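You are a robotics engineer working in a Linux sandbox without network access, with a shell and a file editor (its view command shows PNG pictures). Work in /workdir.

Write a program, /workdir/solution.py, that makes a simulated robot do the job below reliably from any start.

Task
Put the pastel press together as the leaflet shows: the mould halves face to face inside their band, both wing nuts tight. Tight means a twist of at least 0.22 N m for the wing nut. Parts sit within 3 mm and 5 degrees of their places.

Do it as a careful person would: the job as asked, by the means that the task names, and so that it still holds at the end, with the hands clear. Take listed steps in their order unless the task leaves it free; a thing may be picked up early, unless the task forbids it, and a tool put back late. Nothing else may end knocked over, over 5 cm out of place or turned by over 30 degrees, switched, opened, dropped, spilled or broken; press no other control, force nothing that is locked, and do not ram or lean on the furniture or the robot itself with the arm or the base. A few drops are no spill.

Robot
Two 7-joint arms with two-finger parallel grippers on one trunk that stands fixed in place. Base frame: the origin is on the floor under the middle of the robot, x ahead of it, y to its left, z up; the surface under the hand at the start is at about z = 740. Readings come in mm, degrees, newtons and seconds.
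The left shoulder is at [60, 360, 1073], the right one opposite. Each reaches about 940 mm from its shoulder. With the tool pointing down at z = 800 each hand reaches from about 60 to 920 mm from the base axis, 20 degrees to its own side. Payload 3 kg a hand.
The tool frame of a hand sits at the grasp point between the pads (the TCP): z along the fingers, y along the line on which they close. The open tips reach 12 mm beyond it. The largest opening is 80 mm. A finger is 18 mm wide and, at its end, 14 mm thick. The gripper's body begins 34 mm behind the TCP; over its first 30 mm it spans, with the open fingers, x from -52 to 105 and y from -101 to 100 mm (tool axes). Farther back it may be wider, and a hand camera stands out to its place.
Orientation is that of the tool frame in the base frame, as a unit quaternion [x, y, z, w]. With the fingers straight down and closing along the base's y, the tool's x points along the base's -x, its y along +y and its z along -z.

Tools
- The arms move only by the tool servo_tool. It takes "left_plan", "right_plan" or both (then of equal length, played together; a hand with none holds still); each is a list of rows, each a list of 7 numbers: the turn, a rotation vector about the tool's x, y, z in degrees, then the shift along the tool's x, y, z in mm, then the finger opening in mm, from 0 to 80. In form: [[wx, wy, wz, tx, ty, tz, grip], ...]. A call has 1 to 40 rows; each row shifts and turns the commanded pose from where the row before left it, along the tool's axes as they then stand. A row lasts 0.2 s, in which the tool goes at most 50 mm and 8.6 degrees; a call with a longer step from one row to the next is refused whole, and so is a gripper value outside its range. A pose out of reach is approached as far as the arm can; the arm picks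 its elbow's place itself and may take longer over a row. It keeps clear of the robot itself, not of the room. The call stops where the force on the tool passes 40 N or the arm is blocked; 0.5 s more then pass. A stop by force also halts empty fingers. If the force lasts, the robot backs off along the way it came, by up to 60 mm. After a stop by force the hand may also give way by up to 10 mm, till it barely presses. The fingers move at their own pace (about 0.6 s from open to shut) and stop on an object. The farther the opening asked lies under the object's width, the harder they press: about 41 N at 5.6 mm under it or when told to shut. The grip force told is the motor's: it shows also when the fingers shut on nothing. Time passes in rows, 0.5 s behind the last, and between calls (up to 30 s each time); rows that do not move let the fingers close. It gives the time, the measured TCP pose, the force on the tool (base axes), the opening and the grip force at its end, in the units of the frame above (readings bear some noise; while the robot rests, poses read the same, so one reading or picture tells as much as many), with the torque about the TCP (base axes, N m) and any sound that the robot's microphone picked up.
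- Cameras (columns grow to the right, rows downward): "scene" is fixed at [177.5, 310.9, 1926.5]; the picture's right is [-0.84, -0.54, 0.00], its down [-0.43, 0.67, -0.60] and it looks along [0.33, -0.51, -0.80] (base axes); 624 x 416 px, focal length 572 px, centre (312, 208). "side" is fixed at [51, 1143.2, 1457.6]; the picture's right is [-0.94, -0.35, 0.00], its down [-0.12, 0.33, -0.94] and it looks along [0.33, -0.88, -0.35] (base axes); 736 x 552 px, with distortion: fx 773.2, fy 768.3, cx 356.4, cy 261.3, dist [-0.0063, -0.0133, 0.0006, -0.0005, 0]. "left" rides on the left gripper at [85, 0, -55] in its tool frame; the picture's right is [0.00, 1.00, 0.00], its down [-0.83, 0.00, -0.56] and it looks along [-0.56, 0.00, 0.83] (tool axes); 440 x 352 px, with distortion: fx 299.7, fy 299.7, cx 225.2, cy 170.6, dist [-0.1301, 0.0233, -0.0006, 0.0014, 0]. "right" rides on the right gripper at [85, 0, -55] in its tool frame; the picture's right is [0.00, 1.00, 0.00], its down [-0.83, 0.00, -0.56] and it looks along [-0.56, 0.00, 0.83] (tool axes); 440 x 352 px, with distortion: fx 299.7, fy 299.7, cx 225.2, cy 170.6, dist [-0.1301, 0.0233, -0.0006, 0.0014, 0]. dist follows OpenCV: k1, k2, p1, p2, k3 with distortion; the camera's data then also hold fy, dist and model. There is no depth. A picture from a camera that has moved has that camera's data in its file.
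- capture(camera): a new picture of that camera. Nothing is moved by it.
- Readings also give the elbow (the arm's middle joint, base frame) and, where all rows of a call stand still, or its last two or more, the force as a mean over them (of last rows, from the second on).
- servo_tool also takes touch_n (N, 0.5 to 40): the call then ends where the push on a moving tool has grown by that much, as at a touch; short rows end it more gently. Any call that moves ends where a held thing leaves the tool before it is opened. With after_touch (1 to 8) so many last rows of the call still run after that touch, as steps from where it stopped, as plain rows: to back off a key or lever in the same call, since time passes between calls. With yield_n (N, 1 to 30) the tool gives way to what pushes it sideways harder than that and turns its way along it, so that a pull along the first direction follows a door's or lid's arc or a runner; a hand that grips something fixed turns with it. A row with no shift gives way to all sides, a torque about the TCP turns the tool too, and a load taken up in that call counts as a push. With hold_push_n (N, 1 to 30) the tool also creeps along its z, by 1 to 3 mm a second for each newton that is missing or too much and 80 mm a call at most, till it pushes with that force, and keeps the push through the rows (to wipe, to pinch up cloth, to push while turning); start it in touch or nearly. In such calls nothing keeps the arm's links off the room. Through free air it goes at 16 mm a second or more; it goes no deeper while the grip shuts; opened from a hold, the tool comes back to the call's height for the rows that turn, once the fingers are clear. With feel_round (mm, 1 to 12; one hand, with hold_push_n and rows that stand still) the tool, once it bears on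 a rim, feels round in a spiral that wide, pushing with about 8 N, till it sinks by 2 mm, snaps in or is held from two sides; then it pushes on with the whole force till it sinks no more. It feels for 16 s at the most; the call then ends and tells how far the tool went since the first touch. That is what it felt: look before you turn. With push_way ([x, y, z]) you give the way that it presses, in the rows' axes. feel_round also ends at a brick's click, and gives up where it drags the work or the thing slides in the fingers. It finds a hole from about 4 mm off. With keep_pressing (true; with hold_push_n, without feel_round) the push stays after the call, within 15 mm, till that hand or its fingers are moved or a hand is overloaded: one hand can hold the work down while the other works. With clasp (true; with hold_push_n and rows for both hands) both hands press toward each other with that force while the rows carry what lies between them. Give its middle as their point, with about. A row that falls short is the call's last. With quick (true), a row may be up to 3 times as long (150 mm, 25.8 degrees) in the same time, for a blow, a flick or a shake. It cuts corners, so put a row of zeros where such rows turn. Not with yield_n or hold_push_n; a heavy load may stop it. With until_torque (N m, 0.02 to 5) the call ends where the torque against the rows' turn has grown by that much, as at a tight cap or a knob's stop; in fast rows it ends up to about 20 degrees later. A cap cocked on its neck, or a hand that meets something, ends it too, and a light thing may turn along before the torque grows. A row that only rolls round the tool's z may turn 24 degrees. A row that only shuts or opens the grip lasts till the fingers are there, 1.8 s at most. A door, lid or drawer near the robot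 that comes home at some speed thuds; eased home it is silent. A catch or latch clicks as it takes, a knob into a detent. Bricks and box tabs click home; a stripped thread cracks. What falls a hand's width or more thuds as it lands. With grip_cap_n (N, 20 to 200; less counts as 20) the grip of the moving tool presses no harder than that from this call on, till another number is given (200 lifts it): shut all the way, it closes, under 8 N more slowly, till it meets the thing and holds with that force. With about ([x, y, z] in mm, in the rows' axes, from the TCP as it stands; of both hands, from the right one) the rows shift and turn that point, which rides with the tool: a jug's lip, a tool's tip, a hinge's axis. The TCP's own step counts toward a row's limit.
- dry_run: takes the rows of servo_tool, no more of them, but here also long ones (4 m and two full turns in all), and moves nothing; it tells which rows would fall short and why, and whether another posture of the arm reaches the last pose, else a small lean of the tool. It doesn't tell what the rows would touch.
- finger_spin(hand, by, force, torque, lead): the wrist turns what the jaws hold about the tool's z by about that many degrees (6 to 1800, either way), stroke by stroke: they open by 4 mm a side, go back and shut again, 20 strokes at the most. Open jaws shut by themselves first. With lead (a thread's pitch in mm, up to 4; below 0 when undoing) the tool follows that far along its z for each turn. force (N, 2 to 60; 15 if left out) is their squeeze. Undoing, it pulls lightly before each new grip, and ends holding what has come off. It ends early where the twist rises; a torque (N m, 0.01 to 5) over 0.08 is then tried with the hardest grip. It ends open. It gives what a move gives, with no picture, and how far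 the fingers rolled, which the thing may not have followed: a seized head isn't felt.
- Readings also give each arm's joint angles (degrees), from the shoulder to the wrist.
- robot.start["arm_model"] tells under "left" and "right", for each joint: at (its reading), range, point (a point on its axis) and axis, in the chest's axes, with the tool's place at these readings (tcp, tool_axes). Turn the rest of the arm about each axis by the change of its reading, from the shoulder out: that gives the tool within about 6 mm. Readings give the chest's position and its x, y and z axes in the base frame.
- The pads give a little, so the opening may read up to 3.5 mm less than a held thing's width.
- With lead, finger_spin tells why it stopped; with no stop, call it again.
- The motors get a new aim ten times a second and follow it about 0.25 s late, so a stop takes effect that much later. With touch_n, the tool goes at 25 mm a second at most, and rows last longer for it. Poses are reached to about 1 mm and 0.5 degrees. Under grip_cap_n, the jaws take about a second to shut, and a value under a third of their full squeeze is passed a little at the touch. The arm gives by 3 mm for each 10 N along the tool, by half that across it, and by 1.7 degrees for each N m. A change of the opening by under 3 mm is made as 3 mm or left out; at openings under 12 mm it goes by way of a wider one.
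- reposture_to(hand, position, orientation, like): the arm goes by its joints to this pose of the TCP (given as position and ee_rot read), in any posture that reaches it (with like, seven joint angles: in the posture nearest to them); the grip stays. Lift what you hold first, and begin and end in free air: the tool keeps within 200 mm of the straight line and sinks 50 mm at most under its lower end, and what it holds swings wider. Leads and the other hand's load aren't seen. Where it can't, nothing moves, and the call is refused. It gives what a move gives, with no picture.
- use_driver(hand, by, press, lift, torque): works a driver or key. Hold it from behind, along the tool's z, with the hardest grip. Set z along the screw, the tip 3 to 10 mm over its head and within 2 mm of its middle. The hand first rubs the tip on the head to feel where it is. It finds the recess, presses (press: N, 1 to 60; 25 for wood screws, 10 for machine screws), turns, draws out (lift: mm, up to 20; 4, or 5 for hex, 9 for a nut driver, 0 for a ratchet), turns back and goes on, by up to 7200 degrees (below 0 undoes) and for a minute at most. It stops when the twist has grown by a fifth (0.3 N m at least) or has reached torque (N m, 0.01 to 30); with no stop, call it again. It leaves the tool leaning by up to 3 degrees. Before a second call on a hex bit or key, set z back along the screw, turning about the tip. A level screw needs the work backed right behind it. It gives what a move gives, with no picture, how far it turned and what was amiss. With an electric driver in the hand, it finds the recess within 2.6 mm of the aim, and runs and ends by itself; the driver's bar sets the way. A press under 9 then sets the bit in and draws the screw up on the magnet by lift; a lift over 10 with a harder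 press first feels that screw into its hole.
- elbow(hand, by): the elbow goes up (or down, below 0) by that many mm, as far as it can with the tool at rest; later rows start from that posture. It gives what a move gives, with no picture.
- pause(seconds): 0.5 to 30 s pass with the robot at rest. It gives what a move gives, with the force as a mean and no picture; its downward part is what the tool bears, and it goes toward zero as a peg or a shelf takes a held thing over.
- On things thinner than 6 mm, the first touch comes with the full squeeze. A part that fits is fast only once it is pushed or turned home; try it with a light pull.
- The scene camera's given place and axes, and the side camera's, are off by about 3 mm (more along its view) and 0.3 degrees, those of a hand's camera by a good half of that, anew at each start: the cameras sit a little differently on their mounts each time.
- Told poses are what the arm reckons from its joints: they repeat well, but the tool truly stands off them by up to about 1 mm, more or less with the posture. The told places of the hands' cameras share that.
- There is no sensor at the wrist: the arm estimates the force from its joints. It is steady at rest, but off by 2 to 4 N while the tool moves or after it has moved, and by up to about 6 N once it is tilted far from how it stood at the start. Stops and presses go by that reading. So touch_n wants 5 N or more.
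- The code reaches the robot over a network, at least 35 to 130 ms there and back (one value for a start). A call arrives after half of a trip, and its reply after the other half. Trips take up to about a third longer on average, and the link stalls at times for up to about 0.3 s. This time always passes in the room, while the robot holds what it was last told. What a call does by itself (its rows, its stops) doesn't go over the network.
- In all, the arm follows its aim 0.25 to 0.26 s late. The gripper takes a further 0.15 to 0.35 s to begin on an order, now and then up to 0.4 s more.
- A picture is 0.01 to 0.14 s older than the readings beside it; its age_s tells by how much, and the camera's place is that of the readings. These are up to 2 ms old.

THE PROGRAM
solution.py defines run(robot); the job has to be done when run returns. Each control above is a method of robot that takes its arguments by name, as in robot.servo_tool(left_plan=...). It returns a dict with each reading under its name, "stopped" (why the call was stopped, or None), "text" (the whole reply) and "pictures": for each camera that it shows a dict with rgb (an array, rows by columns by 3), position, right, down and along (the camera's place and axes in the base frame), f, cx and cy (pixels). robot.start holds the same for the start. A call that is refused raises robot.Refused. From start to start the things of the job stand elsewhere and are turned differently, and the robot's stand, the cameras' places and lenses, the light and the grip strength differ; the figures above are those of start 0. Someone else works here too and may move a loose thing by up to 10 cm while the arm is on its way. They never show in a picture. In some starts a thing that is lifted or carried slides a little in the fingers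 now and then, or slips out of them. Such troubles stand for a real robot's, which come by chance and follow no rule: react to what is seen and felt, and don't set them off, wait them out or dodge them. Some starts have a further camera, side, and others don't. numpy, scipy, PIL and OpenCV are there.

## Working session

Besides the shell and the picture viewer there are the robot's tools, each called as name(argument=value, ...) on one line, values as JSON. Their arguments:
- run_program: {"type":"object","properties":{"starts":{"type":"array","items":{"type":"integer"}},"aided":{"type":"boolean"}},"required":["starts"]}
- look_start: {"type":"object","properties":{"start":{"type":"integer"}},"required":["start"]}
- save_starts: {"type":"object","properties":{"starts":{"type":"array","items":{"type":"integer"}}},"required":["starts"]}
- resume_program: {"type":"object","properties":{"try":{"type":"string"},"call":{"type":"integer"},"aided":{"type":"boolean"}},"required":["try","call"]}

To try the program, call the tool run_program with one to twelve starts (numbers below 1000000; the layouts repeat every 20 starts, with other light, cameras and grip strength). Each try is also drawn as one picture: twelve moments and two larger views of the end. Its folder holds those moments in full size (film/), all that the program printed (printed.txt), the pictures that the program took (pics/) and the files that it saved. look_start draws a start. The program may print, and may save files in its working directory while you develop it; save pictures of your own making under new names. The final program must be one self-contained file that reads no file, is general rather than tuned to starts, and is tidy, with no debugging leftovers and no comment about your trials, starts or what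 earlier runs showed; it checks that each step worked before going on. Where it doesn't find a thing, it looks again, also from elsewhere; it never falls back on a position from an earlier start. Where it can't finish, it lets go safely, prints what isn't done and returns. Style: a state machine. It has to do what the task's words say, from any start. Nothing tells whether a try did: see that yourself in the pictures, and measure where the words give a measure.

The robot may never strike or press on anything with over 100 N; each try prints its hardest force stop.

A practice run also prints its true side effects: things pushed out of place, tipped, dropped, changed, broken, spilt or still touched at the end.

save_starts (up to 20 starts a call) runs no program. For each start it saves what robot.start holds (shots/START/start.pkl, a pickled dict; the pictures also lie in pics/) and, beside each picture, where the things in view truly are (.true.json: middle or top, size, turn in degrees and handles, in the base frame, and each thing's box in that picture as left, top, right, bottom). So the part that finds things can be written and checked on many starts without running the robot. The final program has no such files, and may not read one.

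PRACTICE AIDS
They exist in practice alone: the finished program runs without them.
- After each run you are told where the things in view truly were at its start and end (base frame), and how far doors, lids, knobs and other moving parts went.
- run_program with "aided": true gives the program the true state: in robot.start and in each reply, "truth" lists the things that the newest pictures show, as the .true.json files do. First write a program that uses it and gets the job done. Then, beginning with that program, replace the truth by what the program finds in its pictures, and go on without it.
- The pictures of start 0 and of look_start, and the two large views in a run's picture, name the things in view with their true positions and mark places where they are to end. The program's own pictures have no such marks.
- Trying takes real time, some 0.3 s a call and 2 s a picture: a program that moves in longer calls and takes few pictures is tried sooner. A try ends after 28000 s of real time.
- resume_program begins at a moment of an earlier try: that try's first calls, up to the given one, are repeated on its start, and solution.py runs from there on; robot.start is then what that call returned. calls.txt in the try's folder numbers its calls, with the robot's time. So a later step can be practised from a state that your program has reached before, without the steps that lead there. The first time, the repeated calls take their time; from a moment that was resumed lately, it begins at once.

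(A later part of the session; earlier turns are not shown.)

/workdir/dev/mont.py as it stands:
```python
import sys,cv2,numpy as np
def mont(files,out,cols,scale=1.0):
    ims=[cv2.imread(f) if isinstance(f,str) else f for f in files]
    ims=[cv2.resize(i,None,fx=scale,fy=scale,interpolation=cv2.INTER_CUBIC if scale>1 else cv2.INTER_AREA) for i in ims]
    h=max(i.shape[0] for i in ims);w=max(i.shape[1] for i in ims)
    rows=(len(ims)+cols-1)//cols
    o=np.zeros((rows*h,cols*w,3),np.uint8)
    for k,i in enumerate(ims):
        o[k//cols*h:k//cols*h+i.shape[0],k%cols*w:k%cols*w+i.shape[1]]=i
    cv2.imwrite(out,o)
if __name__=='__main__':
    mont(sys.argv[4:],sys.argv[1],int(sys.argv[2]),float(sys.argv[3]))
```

run_program(starts=[100,101,102,105,108,109,111,112,113,115,117,118], aided=true)

```text
start 100: the program ran to its end; ended at 32 s after 25 calls; force stops 0; side effects: none; picture: runs/008_start100/film.png
truly, at the start (base frame, mm): mould half middle [743.0, -75.0, 781.0], turned 90.0 degrees; mould half middle [715.0, 11.0, 781.0], turned -16.0 degrees; steel mould band middle [564.0, -45.0, 760.0], turned 175.0 degrees; red plunger guide middle [588.0, -300.0, 764.0], turned -90.0 degrees; beech plunger middle [643.0, -353.0, 776.0], turned -161.0 degrees; beech plunger middle [617.0, -661.0, 776.0], turned 65.0 degrees; beech plunger middle [615.0, -560.0, 776.0], turned 37.0 degrees; black press bar middle [683.0, -555.0, 758.0], turned -90.0 degrees; wing nut middle [575.0, -453.0, 760.0], turned -179.0 degrees; wing nut middle [737.0, -664.0, 760.0], turned 19.0 degrees; press board middle [673.0, -300.0, 752.0], turned -90.0 degrees; press bed middle [733.0, -300.0, 812.0], turned -90.0 degrees
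truly, at the end (base frame, mm): mould half middle [743.0, -75.0, 781.0], turned 90.0 degrees; mould half middle [715.0, 11.0, 781.0], turned -16.0 degrees; steel mould band middle [564.0, -45.0, 760.0], turned 175.0 degrees; red plunger guide middle [588.0, -300.0, 764.0], turned -90.0 degrees; beech plunger middle [643.0, -353.0, 776.0], turned -161.0 degrees; beech plunger middle [617.0, -661.0, 776.0], turned 65.0 degrees; beech plunger middle [615.0, -560.0, 776.0], turned 37.0 degrees; black press bar middle [683.0, -555.0, 758.0], turned -90.0 degrees; wing nut middle [575.0, -453.0, 760.0], turned -179.0 degrees; wing nut middle [737.0, -664.0, 760.0], turned 19.0 degrees; press bed middle [733.0, -300.0, 812.0], turned -90.0 degrees; press board middle [673.0, -300.0, 752.0], turned -90.0 degrees; blue painting t-shirt middle [953.0, -122.0, 784.0], its own corners (two of the hem, then the upper outer ends) [[1047.0, -114.0, 744.0], [943.0, -140.0, 742.0], [1034.0, 7.0, 752.0], [1022.0, -182.0, 741.0]], the middle of its top edge [843.0, -90.0, 745.0], 12% lying open; press leaflet middle [941.0, -500.0, 873.0], turned -90.0 degrees

start 101: the program ran to its end; ended at 34 s after 25 calls; force stops 0; side effects: none; picture: runs/008_start101/film.png
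truly, at the start (base frame, mm): mould half middle [771.0, 133.0, 781.0], turned -131.0 degrees; mould half middle [761.0, 30.0, 781.0], turned -142.0 degrees; steel mould band middle [603.0, 100.0, 760.0], turned 17.0 degrees; red plunger guide middle [588.0, -200.0, 764.0], turned -90.0 degrees; beech plunger middle [652.0, -198.0, 776.0], turned 125.0 degrees; beech plunger middle [794.0, -591.0, 765.0], turned -169.0 degrees; beech plunger middle [725.0, -474.0, 776.0], turned 147.0 degrees; black press bar middle [683.0, -455.0, 758.0], turned -90.0 degrees; wing nut middle [533.0, -245.0, 760.0], turned -132.0 degrees; wing nut middle [549.0, -436.0, 760.0], turned 12.0 degrees; press board middle [673.0, -200.0, 752.0], turned -90.0 degrees; press bed middle [733.0, -200.0, 812.0], turned -90.0 degrees; press leaflet middle [941.0, -400.0, 873.0], turned -90.0 degrees
truly, at the end (base frame, mm): mould half middle [771.0, 133.0, 781.0], turned -131.0 degrees; mould half middle [761.0, 30.0, 781.0], turned -142.0 degrees; steel mould band middle [603.0, 100.0, 760.0], turned 17.0 degrees; red plunger guide middle [588.0, -200.0, 764.0], turned -90.0 degrees; beech plunger middle [652.0, -198.0, 776.0], turned 125.0 degrees; beech plunger middle [794.0, -591.0, 765.0], turned -169.0 degrees; beech plunger middle [725.0, -474.0, 776.0], turned 147.0 degrees; black press bar middle [683.0, -455.0, 758.0], turned -90.0 degrees; wing nut middle [533.0, -245.0, 760.0], turned -132.0 degrees; wing nut middle [549.0, -436.0, 760.0], turned 12.0 degrees; press bed middle [733.0, -200.0, 812.0], turned -90.0 degrees; press board middle [673.0, -200.0, 752.0], turned -90.0 degrees; blue painting t-shirt middle [953.0, -22.0, 784.0], its own corners (two of the hem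, then the upper outer ends) [[1047.0, -14.0, 744.0], [943.0, -40.0, 742.0], [1034.0, 107.0, 752.0], [1022.0, -82.0, 741.0]], the middle of its top edge [843.0, 10.0, 745.0], 12% lying open; press leaflet middle [941.0, -400.0, 873.0], turned -90.0 degrees

start 102: the program ran to its end; ended at 32 s after 25 calls; force stops 0; side effects: none; picture: runs/008_start102/film.png
truly, at the start (base frame, mm): mould half middle [751.0, 50.0, 781.0], turned -95.0 degrees; mould half middle [673.0, 71.0, 781.0], turned -20.0 degrees; steel mould band middle [524.0, 90.0, 760.0], turned -164.0 degrees; red plunger guide middle [588.0, -200.0, 764.0], turned -90.0 degrees; beech plunger middle [640.0, -290.0, 776.0], turned 29.0 degrees; beech plunger middle [582.0, -579.0, 776.0], turned 122.0 degrees; beech plunger middle [761.0, -538.0, 776.0], turned -22.0 degrees; black press bar middle [674.0, -505.0, 758.0], turned 104.0 degrees; wing nut middle [567.0, -368.0, 760.0], turned -54.0 degrees; wing nut middle [571.0, -525.0, 760.0], turned -48.0 degrees; press board middle [673.0, -200.0, 752.0], turned -90.0 degrees; press bed middle [733.0, -200.0, 812.0], turned -90.0 degrees
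truly, at the end (base frame, mm): mould half middle [751.0, 50.0, 781.0], turned -95.0 degrees; mould half middle [673.0, 71.0, 781.0], turned -20.0 degrees; steel mould band middle [524.0, 90.0, 760.0], turned -164.0 degrees; red plunger guide middle [588.0, -200.0, 764.0], turned -90.0 degrees; beech plunger middle [640.0, -290.0, 776.0], turned 29.0 degrees; beech plunger middle [582.0, -579.0, 776.0], turned 122.0 degrees; beech plunger middle [761.0, -538.0, 776.0], turned -22.0 degrees; black press bar middle [674.0, -505.0, 758.0], turned 104.0 degrees; wing nut middle [567.0, -368.0, 760.0], turned -54.0 degrees; wing nut middle [571.0, -525.0, 760.0], turned -48.0 degrees; press bed middle [733.0, -200.0, 812.0], turned -90.0 degrees; press board middle [673.0, -200.0, 752.0], turned -90.0 degrees; blue painting t-shirt middle [953.0, -22.0, 784.0], its own corners (two of the hem, then the upper outer ends) [[1047.0, -14.0, 744.0], [943.0, -40.0, 742.0], [1034.0, 107.0, 752.0], [1022.0, -82.0, 741.0]], the middle of its top edge [843.0, 10.0, 745.0], 12% lying open; press leaflet middle [941.0, -400.0, 873.0], turned -90.0 degrees

start 105: the program ran to its end; ended at 32 s after 25 calls; force stops 0; side effects: none; picture: runs/008_start105/film.png
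truly, at the start (base frame, mm): mould half middle [801.0, 16.0, 781.0], turned 59.0 degrees; mould half middle [743.0, 16.0, 781.0], turned -90.0 degrees; steel mould band middle [588.0, 20.0, 760.0], turned -90.0 degrees; red plunger guide middle [588.0, -250.0, 764.0], turned -90.0 degrees; beech plunger middle [762.0, -392.0, 776.0], turned -32.0 degrees; beech plunger middle [635.0, -506.0, 776.0], turned -129.0 degrees; beech plunger middle [790.0, -657.0, 751.0], turned 67.0 degrees; black press bar middle [683.0, -505.0, 758.0], turned -90.0 degrees; wing nut middle [567.0, -409.0, 760.0], turned -46.0 degrees; wing nut middle [535.0, -524.0, 760.0], turned 105.0 degrees; press board middle [673.0, -250.0, 752.0], turned -90.0 degrees; press bed middle [733.0, -250.0, 812.0], turned -90.0 degrees; blue painting t-shirt middle [953.0, -73.0, 784.0], its own corners (two of the hem, then the upper outer ends) [[1047.0, -65.0, 744.0], [943.0, -91.0, 742.0], [1034.0, 56.0, 752.0], [1022.0, -132.0, 741.0]], the middle of its top edge [843.0, -41.0, 745.0], 12% lying open
truly, at the end (base frame, mm): mould half middle [801.0, 16.0, 781.0], turned 59.0 degrees; mould half middle [743.0, 16.0, 781.0], turned -90.0 degrees; steel mould band middle [588.0, 20.0, 760.0], turned -90.0 degrees; red plunger guide middle [588.0, -250.0, 764.0], turned -90.0 degrees; beech plunger middle [762.0, -392.0, 776.0], turned -32.0 degrees; beech plunger middle [635.0, -506.0, 776.0], turned -129.0 degrees; beech plunger middle [790.0, -657.0, 751.0], turned 67.0 degrees; black press bar middle [683.0, -505.0, 758.0], turned -90.0 degrees; wing nut middle [567.0, -409.0, 760.0], turned -46.0 degrees; wing nut middle [535.0, -524.0, 760.0], turned 105.0 degrees; press bed middle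 [733.0, -250.0, 812.0], turned -90.0 degrees; press board middle [673.0, -250.0, 752.0], turned -90.0 degrees; blue painting t-shirt middle [953.0, -73.0, 784.0], its own corners (two of the hem, then the upper outer ends) [[1047.0, -65.0, 744.0], [943.0, -91.0, 742.0], [1034.0, 56.0, 752.0], [1022.0, -132.0, 741.0]], the middle of its top edge [843.0, -41.0, 745.0], 12% lying open; press leaflet middle [943.0, -441.0, 873.0], turned -90.0 degrees

start 108: the program ran to its end; ended at 34 s after 25 calls; force stops 0; side effects: none; picture: runs/008_start108/film.png
truly, at the start (base frame, mm): mould half middle [814.0, 108.0, 781.0], turned -100.0 degrees; mould half middle [703.0, 166.0, 781.0], turned -60.0 degrees; steel mould band middle [546.0, 79.0, 760.0], turned -166.0 degrees; red plunger guide middle [588.0, -200.0, 764.0], turned -90.0 degrees; beech plunger middle [660.0, -254.0, 776.0], turned 176.0 degrees; beech plunger middle [594.0, -496.0, 776.0], turned 74.0 degrees; beech plunger middle [554.0, -562.0, 776.0], turned 148.0 degrees; black press bar middle [654.0, -490.0, 758.0], turned -80.0 degrees; wing nut middle [522.0, -260.0, 760.0], turned -58.0 degrees; wing nut middle [500.0, -424.0, 749.0], turned -66.0 degrees; press board middle [673.0, -200.0, 752.0], turned -90.0 degrees; press bed middle [733.0, -200.0, 812.0], turned -90.0 degrees
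truly, at the end (base frame, mm): mould half middle [814.0, 108.0, 781.0], turned -100.0 degrees; mould half middle [703.0, 166.0, 781.0], turned -60.0 degrees; steel mould band middle [546.0, 79.0, 760.0], turned -166.0 degrees; red plunger guide middle [588.0, -200.0, 764.0], turned -90.0 degrees; beech plunger middle [660.0, -254.0, 776.0], turned 176.0 degrees; beech plunger middle [594.0, -496.0, 776.0], turned 74.0 degrees; beech plunger middle [554.0, -562.0, 776.0], turned 148.0 degrees; black press bar middle [654.0, -490.0, 758.0], turned -80.0 degrees; wing nut middle [522.0, -260.0, 760.0], turned -58.0 degrees; wing nut middle [500.0, -424.0, 749.0], turned -66.0 degrees; press bed middle [733.0, -200.0, 812.0], turned -90.0 degrees; press board middle [673.0, -200.0, 752.0], turned -90.0 degrees; blue painting t-shirt middle [953.0, -22.0, 784.0], its own corners (two of the hem, then the upper outer ends) [[1047.0, -14.0, 744.0], [943.0, -40.0, 742.0], [1034.0, 107.0, 752.0], [1022.0, -82.0, 741.0]], the middle of its top edge [843.0, 10.0, 745.0], 12% lying open; press leaflet middle [941.0, -400.0, 873.0], turned -90.0 degrees

start 109: the program crashed; ended at 0 s after 1 calls; force stops 0; side effects: none; picture: runs/008_start109/film.png
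truly, at the start (base frame, mm): mould half middle [790.0, 34.0, 781.0], turned 100.0 degrees; mould half middle [697.0, 96.0, 781.0], turned 30.0 degrees; steel mould band middle [571.0, 29.0, 760.0], turned -18.0 degrees; red plunger guide middle [588.0, -250.0, 764.0], turned -90.0 degrees; beech plunger middle [814.0, -349.0, 776.0], turned -115.0 degrees; beech plunger middle [781.0, -745.0, 751.0], turned -21.0 degrees; beech plunger middle [643.0, -643.0, 765.0], turned 0.0 degrees; black press bar middle [619.0, -551.0, 758.0], turned -171.0 degrees; wing nut middle [537.0, -385.0, 760.0], turned 104.0 degrees; wing nut middle [544.0, -463.0, 760.0], turned -74.0 degrees
truly, at the end (base frame, mm): mould half middle [790.0, 34.0, 781.0], turned 100.0 degrees; mould half middle [697.0, 96.0, 781.0], turned 30.0 degrees; steel mould band middle [571.0, 29.0, 760.0], turned -18.0 degrees; red plunger guide middle [588.0, -250.0, 764.0], turned -90.0 degrees; beech plunger middle [814.0, -349.0, 776.0], turned -115.0 degrees; beech plunger middle [781.0, -745.0, 751.0], turned -21.0 degrees; beech plunger middle [643.0, -643.0, 765.0], turned 0.0 degrees; black press bar middle [619.0, -551.0, 758.0], turned -171.0 degrees; wing nut middle [537.0, -385.0, 760.0], turned 104.0 degrees; wing nut middle [544.0, -463.0, 760.0], turned -74.0 degrees
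Traceback (most recent call last):
  File "solution.py", line 464, in run
    b=np.array([t['centre'] for t in th if t['name']=='press board'][0])+[60,0,0]
               ~~~~~~~~~~~~~~~~~~~~~~~~~~~~~~~~~~~~~~~~~~~~~~~~~~~~~^^^
IndexError: list index out of range

start 111: the program ran to its end; ended at 33 s after 25 calls; force stops 0; side effects: none; picture: runs/008_start111/film.png
truly, at the start (base frame, mm): mould half middle [798.0, 120.0, 781.0], turned -112.0 degrees; mould half middle [656.0, 62.0, 781.0], turned -113.0 degrees; steel mould band middle [487.0, 52.0, 757.0], turned 139.0 degrees; red plunger guide middle [588.0, -200.0, 764.0], turned -90.0 degrees; beech plunger middle [637.0, -279.0, 776.0], turned 106.0 degrees; beech plunger middle [861.0, -192.0, 751.0], turned 46.0 degrees; beech plunger middle [618.0, -495.0, 776.0], turned 174.0 degrees; black press bar middle [703.0, -518.0, 758.0], turned 67.0 degrees; wing nut middle [533.0, -278.0, 760.0], turned -153.0 degrees; wing nut middle [581.0, -437.0, 760.0], turned -25.0 degrees; press board middle [673.0, -200.0, 752.0], turned -90.0 degrees; press bed middle [733.0, -200.0, 812.0], turned -90.0 degrees; blue painting t-shirt middle [953.0, -22.0, 784.0], its own corners (two of the hem, then the upper outer ends) [[1047.0, -14.0, 744.0], [943.0, -40.0, 742.0], [1034.0, 107.0, 752.0], [1022.0, -82.0, 741.0]], the middle of its top edge [843.0, 10.0, 745.0], 12% lying open
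truly, at the end (base frame, mm): mould half middle [798.0, 120.0, 781.0], turned -112.0 degrees; mould half middle [656.0, 62.0, 781.0], turned -113.0 degrees; steel mould band middle [487.0, 52.0, 757.0], turned 139.0 degrees; red plunger guide middle [588.0, -200.0, 764.0], turned -90.0 degrees; beech plunger middle [637.0, -279.0, 776.0], turned 106.0 degrees; beech plunger middle [861.0, -192.0, 751.0], turned 46.0 degrees; beech plunger middle [618.0, -495.0, 776.0], turned 174.0 degrees; black press bar middle [703.0, -518.0, 758.0], turned 67.0 degrees; wing nut middle [533.0, -278.0, 760.0], turned -153.0 degrees; wing nut middle [581.0, -437.0, 760.0], turned -25.0 degrees; press bed middle [733.0, -200.0, 812.0], turned -90.0 degrees; press board middle [673.0, -200.0, 752.0], turned -90.0 degrees; blue painting t-shirt middle [953.0, -22.0, 784.0], its own corners (two of the hem, then the upper outer ends) [[1047.0, -14.0, 744.0], [943.0, -40.0, 742.0], [1034.0, 107.0, 752.0], [1022.0, -82.0, 741.0]], the middle of its top edge [843.0, 10.0, 745.0], 12% lying open; press leaflet middle [945.0, -416.0, 873.0], turned -91.0 degrees

start 112: the program ran to its end; ended at 31 s after 25 calls; force stops 0; side effects: none; picture: runs/008_start112/film.png
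truly, at the start (base frame, mm): mould half middle [783.0, 166.0, 781.0], turned -23.0 degrees; mould half middle [662.0, 93.0, 781.0], turned -90.0 degrees; steel mould band middle [511.0, 70.0, 760.0], turned -141.0 degrees; red plunger guide middle [588.0, -200.0, 764.0], turned -90.0 degrees; beech plunger middle [770.0, -342.0, 776.0], turned 71.0 degrees; beech plunger middle [786.0, -589.0, 765.0], turned -111.0 degrees; beech plunger middle [570.0, -571.0, 776.0], turned -109.0 degrees; black press bar middle [681.0, -534.0, 758.0], turned -60.0 degrees; wing nut middle [553.0, -372.0, 760.0], turned -171.0 degrees; wing nut middle [495.0, -539.0, 751.0], turned 88.0 degrees; press board middle [673.0, -200.0, 752.0], turned -90.0 degrees; press bed middle [733.0, -200.0, 812.0], turned -90.0 degrees
truly, at the end (base frame, mm): mould half middle [783.0, 166.0, 781.0], turned -23.0 degrees; mould half middle [662.0, 93.0, 781.0], turned -90.0 degrees; steel mould band middle [511.0, 70.0, 760.0], turned -141.0 degrees; red plunger guide middle [588.0, -200.0, 764.0], turned -90.0 degrees; beech plunger middle [770.0, -342.0, 776.0], turned 71.0 degrees; beech plunger middle [786.0, -589.0, 765.0], turned -111.0 degrees; beech plunger middle [570.0, -571.0, 776.0], turned -109.0 degrees; black press bar middle [681.0, -534.0, 758.0], turned -60.0 degrees; wing nut middle [553.0, -372.0, 760.0], turned -171.0 degrees; wing nut middle [495.0, -539.0, 751.0], turned 88.0 degrees; press bed middle [733.0, -200.0, 812.0], turned -90.0 degrees; press board middle [673.0, -200.0, 752.0], turned -90.0 degrees; blue painting t-shirt middle [953.0, -22.0, 784.0], its own corners (two of the hem, then the upper outer ends) [[1047.0, -14.0, 744.0], [943.0, -40.0,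 742.0], [1034.0, 107.0, 752.0], [1022.0, -82.0, 741.0]], the middle of its top edge [843.0, 10.0, 745.0], 12% lying open; press leaflet middle [952.0, -342.0, 873.0], turned -90.0 degrees

start 113: the program ran to its end; ended at 32 s after 25 calls; force stops 0; side effects: none; picture: runs/008_start113/film.png
truly, at the start (base frame, mm): mould half middle [771.0, 165.0, 781.0], turned -180.0 degrees; mould half middle [727.0, 91.0, 781.0], turned -63.0 degrees; steel mould band middle [487.0, 59.0, 757.0], turned -19.0 degrees; red plunger guide middle [588.0, -200.0, 764.0], turned -90.0 degrees; beech plunger middle [760.0, -53.0, 776.0], turned 151.0 degrees; beech plunger middle [524.0, -492.0, 776.0], turned 129.0 degrees; beech plunger middle [544.0, -570.0, 776.0], turned 12.0 degrees; black press bar middle [692.0, -494.0, 758.0], turned 101.0 degrees; wing nut middle [499.0, -350.0, 748.0], turned -130.0 degrees; wing nut middle [600.0, -575.0, 760.0], turned 39.0 degrees; press board middle [673.0, -200.0, 752.0], turned -90.0 degrees; press bed middle [733.0, -200.0, 812.0], turned -90.0 degrees
truly, at the end (base frame, mm): mould half middle [771.0, 165.0, 781.0], turned -180.0 degrees; mould half middle [727.0, 91.0, 781.0], turned -63.0 degrees; steel mould band middle [487.0, 59.0, 757.0], turned -19.0 degrees; red plunger guide middle [588.0, -200.0, 764.0], turned -90.0 degrees; beech plunger middle [760.0, -53.0, 776.0], turned 151.0 degrees; beech plunger middle [524.0, -492.0, 776.0], turned 129.0 degrees; beech plunger middle [544.0, -570.0, 776.0], turned 12.0 degrees; black press bar middle [692.0, -494.0, 758.0], turned 101.0 degrees; wing nut middle [499.0, -350.0, 748.0], turned -130.0 degrees; wing nut middle [600.0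, -575.0, 760.0], turned 39.0 degrees; press bed middle [733.0, -200.0, 812.0], turned -90.0 degrees; press board middle [673.0, -200.0, 752.0], turned -90.0 degrees; blue painting t-shirt middle [953.0, -23.0, 784.0], its own corners (two of the hem, then the upper outer ends) [[1047.0, -15.0, 744.0], [943.0, -41.0, 742.0], [1034.0, 106.0, 752.0], [1022.0, -82.0, 741.0]], the middle of its top edge [843.0, 9.0, 745.0], 12% lying open; press leaflet middle [947.0, -416.0, 873.0], turned -88.0 degrees

start 115: the program ran to its end; ended at 31 s after 25 calls; force stops 0; side effects: none; picture: runs/008_start115/film.png
truly, at the start (base frame, mm): mould half middle [792.0, 35.0, 781.0], turned 137.0 degrees; mould half middle [769.0, 164.0, 781.0], turned -19.0 degrees; steel mould band middle [536.0, 84.0, 760.0], turned -134.0 degrees; red plunger guide middle [588.0, -200.0, 764.0], turned -90.0 degrees; beech plunger middle [622.0, -383.0, 776.0], turned -62.0 degrees; beech plunger middle [815.0, -465.0, 776.0], turned -114.0 degrees; beech plunger middle [806.0, -590.0, 765.0], turned 174.0 degrees; black press bar middle [673.0, -501.0, 758.0], turned -75.0 degrees; wing nut middle [500.0, -262.0, 749.0], turned -101.0 degrees; wing nut middle [519.0, -570.0, 760.0], turned -161.0 degrees; blue painting t-shirt middle [953.0, -22.0, 784.0], its own corners (two of the hem, then the upper outer ends) [[1047.0, -14.0, 744.0], [943.0, -40.0, 742.0], [1034.0, 107.0, 752.0], [1022.0, -82.0, 741.0]], the middle of its top edge [843.0, 10.0, 745.0], 12% lying open; press bed middle [733.0, -200.0, 812.0], turned -90.0 degrees; press board middle [673.0, -200.0, 752.0], turned -90.0 degrees
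truly, at the end (base frame, mm): mould half middle [792.0, 35.0, 781.0], turned 137.0 degrees; mould half middle [769.0, 164.0, 781.0], turned -19.0 degrees; steel mould band middle [536.0, 84.0, 760.0], turned -134.0 degrees; red plunger guide middle [588.0, -200.0, 764.0], turned -90.0 degrees; beech plunger middle [622.0, -383.0, 776.0], turned -62.0 degrees; beech plunger middle [815.0, -465.0, 776.0], turned -114.0 degrees; beech plunger middle [806.0, -590.0, 765.0], turned 174.0 degrees; black press bar middle [673.0, -501.0, 758.0], turned -75.0 degrees; wing nut middle [500.0, -262.0, 749.0], turned -101.0 degrees; wing nut middle [519.0, -570.0, 760.0], turned -161.0 degrees; press bed middle [733.0, -200.0, 812.0], turned -90.0 degrees; press board middle [673.0, -200.0, 752.0], turned -90.0 degrees; blue painting t-shirt middle [953.0, -22.0, 784.0], its own corners (two of the hem, then the upper outer ends) [[1047.0, -14.0, 744.0], [943.0, -40.0, 742.0], [1034.0, 107.0, 752.0], [1022.0, -82.0, 741.0]], the middle of its top edge [843.0, 10.0, 745.0], 12% lying open; press leaflet middle [941.0, -400.0, 873.0], turned -90.0 degrees

start 117: the program ran to its end; ended at 33 s after 25 calls; force stops 0; side effects: none; picture: runs/008_start117/film.png
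truly, at the start (base frame, mm): mould half middle [714.0, 166.0, 781.0], turned 20.0 degrees; mould half middle [718.0, 56.0, 781.0], turned 16.0 degrees; steel mould band middle [499.0, 80.0, 758.0], turned -2.0 degrees; red plunger guide middle [588.0, -200.0, 764.0], turned -90.0 degrees; beech plunger middle [627.0, -319.0, 776.0], turned 49.0 degrees; beech plunger middle [756.0, -590.0, 765.0], turned -162.0 degrees; beech plunger middle [675.0, -529.0, 776.0], turned 15.0 degrees; black press bar middle [512.0, -530.0, 758.0], turned -17.0 degrees; wing nut middle [524.0, -361.0, 760.0], turned -19.0 degrees; wing nut middle [732.0, -522.0, 760.0], turned 69.0 degrees; press board middle [673.0, -200.0, 752.0], turned -90.0 degrees; press bed middle [733.0, -200.0, 812.0], turned -90.0 degrees; blue painting t-shirt middle [953.0, -23.0, 784.0], its own corners (two of the hem, then the upper outer ends) [[1047.0, -15.0, 744.0], [943.0, -41.0, 742.0], [1034.0, 106.0, 752.0], [1022.0, -82.0, 741.0]], the middle of its top edge [843.0, 9.0, 745.0], 12% lying open
truly, at the end (base frame, mm): mould half middle [714.0, 166.0, 781.0], turned 20.0 degrees; mould half middle [718.0, 56.0, 781.0], turned 16.0 degrees; steel mould band middle [499.0, 80.0, 758.0], turned -2.0 degrees; red plunger guide middle [588.0, -200.0, 764.0], turned -90.0 degrees; beech plunger middle [627.0, -319.0, 776.0], turned 49.0 degrees; beech plunger middle [756.0, -590.0, 765.0], turned -162.0 degrees; beech plunger middle [675.0, -529.0, 776.0], turned 15.0 degrees; black press bar middle [512.0, -530.0, 758.0], turned -17.0 degrees; wing nut middle [524.0, -361.0, 760.0], turned -19.0 degrees; wing nut middle [732.0, -522.0, 760.0], turned 69.0 degrees; press bed middle [733.0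, -200.0, 812.0], turned -90.0 degrees; press board middle [673.0, -200.0, 752.0], turned -90.0 degrees; blue painting t-shirt middle [953.0, -23.0, 784.0], its own corners (two of the hem, then the upper outer ends) [[1047.0, -15.0, 744.0], [943.0, -41.0, 742.0], [1034.0, 106.0, 752.0], [1022.0, -82.0, 741.0]], the middle of its top edge [843.0, 9.0, 745.0], 12% lying open; press leaflet middle [941.0, -400.0, 873.0], turned -90.0 degrees

start 118: the program ran to its end; ended at 33 s after 25 calls; force stops 0; side effects: none; picture: runs/008_start118/film.png
truly, at the start (base frame, mm): mould half middle [853.0, -12.0, 781.0], turned 97.0 degrees; mould half middle [748.0, 70.0, 781.0], turned -111.0 degrees; steel mould band middle [555.0, 23.0, 759.0], turned 176.0 degrees; red plunger guide middle [638.0, -250.0, 764.0], turned -90.0 degrees; beech plunger middle [724.0, -381.0, 776.0], turned -155.0 degrees; beech plunger middle [599.0, -527.0, 776.0], turned 43.0 degrees; beech plunger middle [805.0, -599.0, 776.0], turned 150.0 degrees; black press bar middle [730.0, -545.0, 758.0], turned -111.0 degrees; wing nut middle [559.0, -349.0, 750.0], turned 62.0 degrees; wing nut middle [570.0, -598.0, 760.0], turned -151.0 degrees; press board middle [723.0, -250.0, 752.0], turned -90.0 degrees; press bed middle [783.0, -250.0, 812.0], turned -90.0 degrees
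truly, at the end (base frame, mm): mould half middle [853.0, -12.0, 781.0], turned 97.0 degrees; mould half middle [748.0, 70.0, 781.0], turned -111.0 degrees; steel mould band middle [555.0, 23.0, 759.0], turned 176.0 degrees; red plunger guide middle [638.0, -250.0, 764.0], turned -90.0 degrees; beech plunger middle [724.0, -381.0, 776.0], turned -155.0 degrees; beech plunger middle [599.0, -527.0, 776.0], turned 43.0 degrees; beech plunger middle [805.0, -599.0, 776.0], turned 150.0 degrees; black press bar middle [730.0, -545.0, 758.0], turned -111.0 degrees; wing nut middle [559.0, -349.0, 750.0], turned 62.0 degrees; wing nut middle [570.0, -598.0, 760.0], turned -151.0 degrees; press bed middle [783.0, -250.0, 812.0], turned -90.0 degrees; press board middle [723.0, -250.0, 752.0], turned -90.0 degrees; blue painting t-shirt middle [1003.0, -72.0, 784.0], its own corners (two of the hem, then the upper outer ends) [[1097.0, -64.0, 744.0], [993.0, -90.0, 742.0], [1084.0, 57.0, 752.0], [1072.0, -132.0, 741.0]], the middle of its top edge [893.0, -40.0, 745.0], 12% lying open; press leaflet middle [991.0, -450.0, 873.0], turned -90.0 degrees
```

```bash
cd /workdir; python3 dev/mont.py tmp/m1.png 4 1 runs/008_start1{01,05,08,12,13,17}/pics/*_right.png 2>&1 | tail -1; ls runs/008_start101/pics/*.png | tr '\n' ' '
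```

```text
runs/008_start101/pics/000_left.png runs/008_start101/pics/000_right.png runs/008_start101/pics/000_scene.png runs/008_start101/pics/000_side.png runs/008_start101/pics/001_scene.png runs/008_start101/pics/004_left.png runs/008_start101/pics/007_left.png runs/008_start101/pics/009_left.png runs/008_start101/pics/013_right.png runs/008_start101/pics/015_right.png runs/008_start101/pics/017_right.png runs/008_start101/pics/020_right.png runs/008_start101/pics/022_right.png runs/008_start101/pics/024_right.png runs/008_start101/pics/027_right.png runs/008_start101/pics/030_right.png 
```

```bash
cd /workdir && ls . src dev runs && cat src/a_head.py src/b_geom.py
```

```text
.:
dev
pics
runs
shots
solution.py
src
start0
tmp

dev:
arm0.py
dbg.py
dims.py
ex1.py
ex2.py
ex3.py
ex4.py
ex5.py
geo.py
lib0.py
models.py
mont.py
t1.py

runs:
002_start3
003_start0
004_start0
005_start0
006_start0
007_start14
007_start3
008_start100
008_start101
008_start102
008_start105
008_start108
008_start109
008_start111
008_start112
008_start113
008_start115
008_start117
008_start118

src:
a_head.py
b_geom.py
d_view.py
f_arm.py
"""Assemble the pastel press: mould halves, band, guide, three plungers, bar and two wing nuts.

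Parts are found by fitting their edge models to the hand cameras' pictures. Grips and paths are
checked against arm reach and against everything known on the bench. A state machine takes the
leaflet's steps in order, and looks at the result of each before it goes on.
Lengths are in mm, angles in degrees, forces in newtons.
"""
import itertools

import cv2
import numpy as np
from scipy.spatial.transform import Rotation


# ---------------------------------------------------------------------------------- poses

X, Y, Z = np.eye(3)


def turn(axis, degrees):
    return Rotation.from_rotvec(np.radians(degrees) * np.asarray(axis, float)).as_matrix()


def pose(p=(0, 0, 0), R=np.eye(3)):
    T = np.eye(4)
    T[:3, :3], T[:3, 3] = R, p
    return T


def inv(T):
    return pose(-T[:3, :3].T @ T[:3, 3], T[:3, :3].T)


def apply(T, points):
    return np.asarray(points, float) @ T[:3, :3].T + T[:3, 3]


def shifted(T, by):
    return pose(T[:3, 3] + by, T[:3, :3])


def unit(v):
    return v / np.maximum(np.linalg.norm(v, axis=-1, keepdims=True), 1e-9)


def rotvec(R):
    return Rotation.from_matrix(R).as_rotvec(degrees=True)


def angle(a, b):
    return np.degrees(np.arccos(np.clip(unit(a) @ unit(b), -1, 1)))


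def heading(v):
    return np.degrees(np.arctan2(v[1], v[0]))


def wrap(degrees, period=360):
    return (degrees + period / 2) % period - period / 2


def swing(a, b):
    """The least rotation that takes direction a to direction b."""
    return turn(unit(np.cross(a, b)), angle(a, b))


def apart(A, B):
    """Distance and angle between two poses."""
    return np.linalg.norm(A[:3, 3] - B[:3, 3]), np.linalg.norm(rotvec(A[:3, :3].T @ B[:3, :3]))


# ---------------------------------------------------------------------------------- shapes

def prism(outline, lo, hi, axis=2):
    """Planes (normal, offset) of a convex outline drawn out along an axis."""
    across = [k for k in range(3) if k != axis]
    outline = np.array(outline, float)
    side = unit(np.roll(outline, -1, 0) - outline)[:, ::-1] * [1, -1]
    side *= np.sign(np.sum(side * (outline - outline.mean(0)), 1))[:, None]
    planes = np.zeros((len(outline) + 2, 4))
    planes[:-2, across], planes[:-2, 3] = side, np.sum(side * outline, 1)
    planes[-2:, axis], planes[-2:, 3] = (-1, 1), (-lo, hi)
    return planes


def oblong(x0, x1, y0, y1):
    return [(x0, y0), (x1, y0), (x1, y1), (x0, y1)]


def arc(x, y, r, start=0, end=360, pieces=24):
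    a = np.radians(np.linspace(start, end, pieces + 1))
    return np.stack([x + r * np.cos(a), y + r * np.sin(a)], 1)


def box(x0, x1, y0, y1, z0, z1):
    return prism(oblong(x0, x1, y0, y1), z0, z1)


def rod(x, y, r, z0, z1):
    return prism(arc(x, y, r, pieces=16)[:-1], z0, z1)


def at(outline, level, axis=2, closed=True):
    """A flat outline as a line in space."""
    line = np.insert(np.array(outline, float), axis, level, axis=1)
    return np.vstack([line, line[:1]]) if closed else line


def cage(outline, lo, hi, axis=2):
    """All edges of a prism."""
    a, b = at(outline, lo, axis), at(outline, hi, axis)
    return [a, b] + [np.array(pair) for pair in zip(a[:-1], b[:-1])]


def rims(x, y, r, *levels):
    return [at(arc(x, y, r), z, closed=False) for z in levels]


def sample(lines, pitch):
    """Evenly spread points on the lines, and the lines' directions there."""
    points, tangents = [np.zeros((0, 3))], [np.zeros((0, 3))]
    for line in lines:
        line = np.array(line, float)
        step = np.diff(line, axis=0)
        ends = np.concatenate([[0], np.cumsum(np.linalg.norm(step, axis=1))])
        n = max(1, round(ends[-1] / pitch))
        s = (np.arange(n) + 0.5) * ends[-1] / n
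        k = np.searchsorted(ends, s) - 1
        points.append(line[k] + unit(step[k]) * (s - ends[k])[:, None])
        tangents.append(unit(step[k]))
    return np.vstack(points), np.vstack(tangents)


def stacked(blocks):
    most = max(len(b) for b in blocks)
    return np.array([np.resize(b, (most, 4)) for b in blocks])


class Shape:
    """Convex solids less convex cuts, with the edges and round sides that a picture shows."""

    def __init__(self, solids, cuts=(), lines=(), rounds=(), pitch=3.0):
        self.solids = stacked(solids)
        self.cuts = stacked(cuts) if len(cuts) else None
        self.points, self.tangents = sample(lines, pitch)
        rings = [(x, y, z, r) for x, y, r, z0, z1 in rounds
                 for z in np.arange(z0 + pitch / 2, z1, pitch)]
        self.rings = np.array(rings, float).reshape(-1, 4)
        walls = [self.rings[:, :3] + self.rings[:, 3:] * v for v in (X, Y, -X, -Y)]
        self.cloud = np.vstack([self.points] + walls)
        self.middle = (self.cloud.min(0) + self.cloud.max(0)) / 2 if len(self.cloud) else np.zeros(3)
        self.radius = np.linalg.norm(self.cloud - self.middle, axis=1).max(initial=0)

    def distance(self, points):
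        """A lower bound of the points' distance from the shape, below zero inside it."""
        def nearest(blocks):
            return (np.tensordot(points, blocks[..., :3], (1, 2)) - blocks[..., 3]).max(2).min(1)
        d = nearest(self.solids)
        return d if self.cuts is None else np.maximum(d, -nearest(self.cuts))

    def hides(self, points, eye):
        """Which of the points the shape hides from the eye."""
        way = eye - points
        length = np.linalg.norm(way, axis=1)
        way = way / length[:, None]

        def span(blocks, grow):
            room = blocks[..., 3] + grow - np.tensordot(points, blocks[..., :3], (1, 2))
            rate = np.tensordot(way, blocks[..., :3], (1, 2))
            t = room / np.where(np.abs(rate) < 1e-9, 1e-9, rate)
            return (np.where(rate <= -1e-9, t, 0).max(2).clip(0),
                    np.where(rate > -1e-9, t, length[:, None, None]).min(2))
        enter, leave = span(self.solids, -0.15)
        hit = leave > enter
        if self.cuts is not None:
            a, b = span(self.cuts, 0.25)
            hit &= ~((a[:, None] <= enter[..., None]) & (b[:, None] >= leave[..., None])).any(2)
        return hit.any(1)

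    def outline(self, eye):
        """The edge points that an eye sees, and the edges' directions, in the shape's own axes."""
        centre, r = self.rings[:, :3], self.rings[:, 3:]
        toward = (eye - centre) * [1, 1, 0]
        cos = r / np.maximum(np.linalg.norm(toward, axis=1, keepdims=True), 1e-6)
        outside = cos[:, 0] < 0.7
        toward, sin = unit(toward), np.sqrt(1 - np.minimum(cos, 1) ** 2)
        sides = [(centre + r * (cos * toward + s * sin * np.cross(Z, toward)))[outside] for s in (1, -1)]
        points = np.vstack([self.points] + sides)
        tangents = np.vstack([self.tangents, np.tile(Z, (2 * outside.sum(), 1))])
        seen = ~self.hides(points, eye)
        return points[seen], tangents[seen]
```

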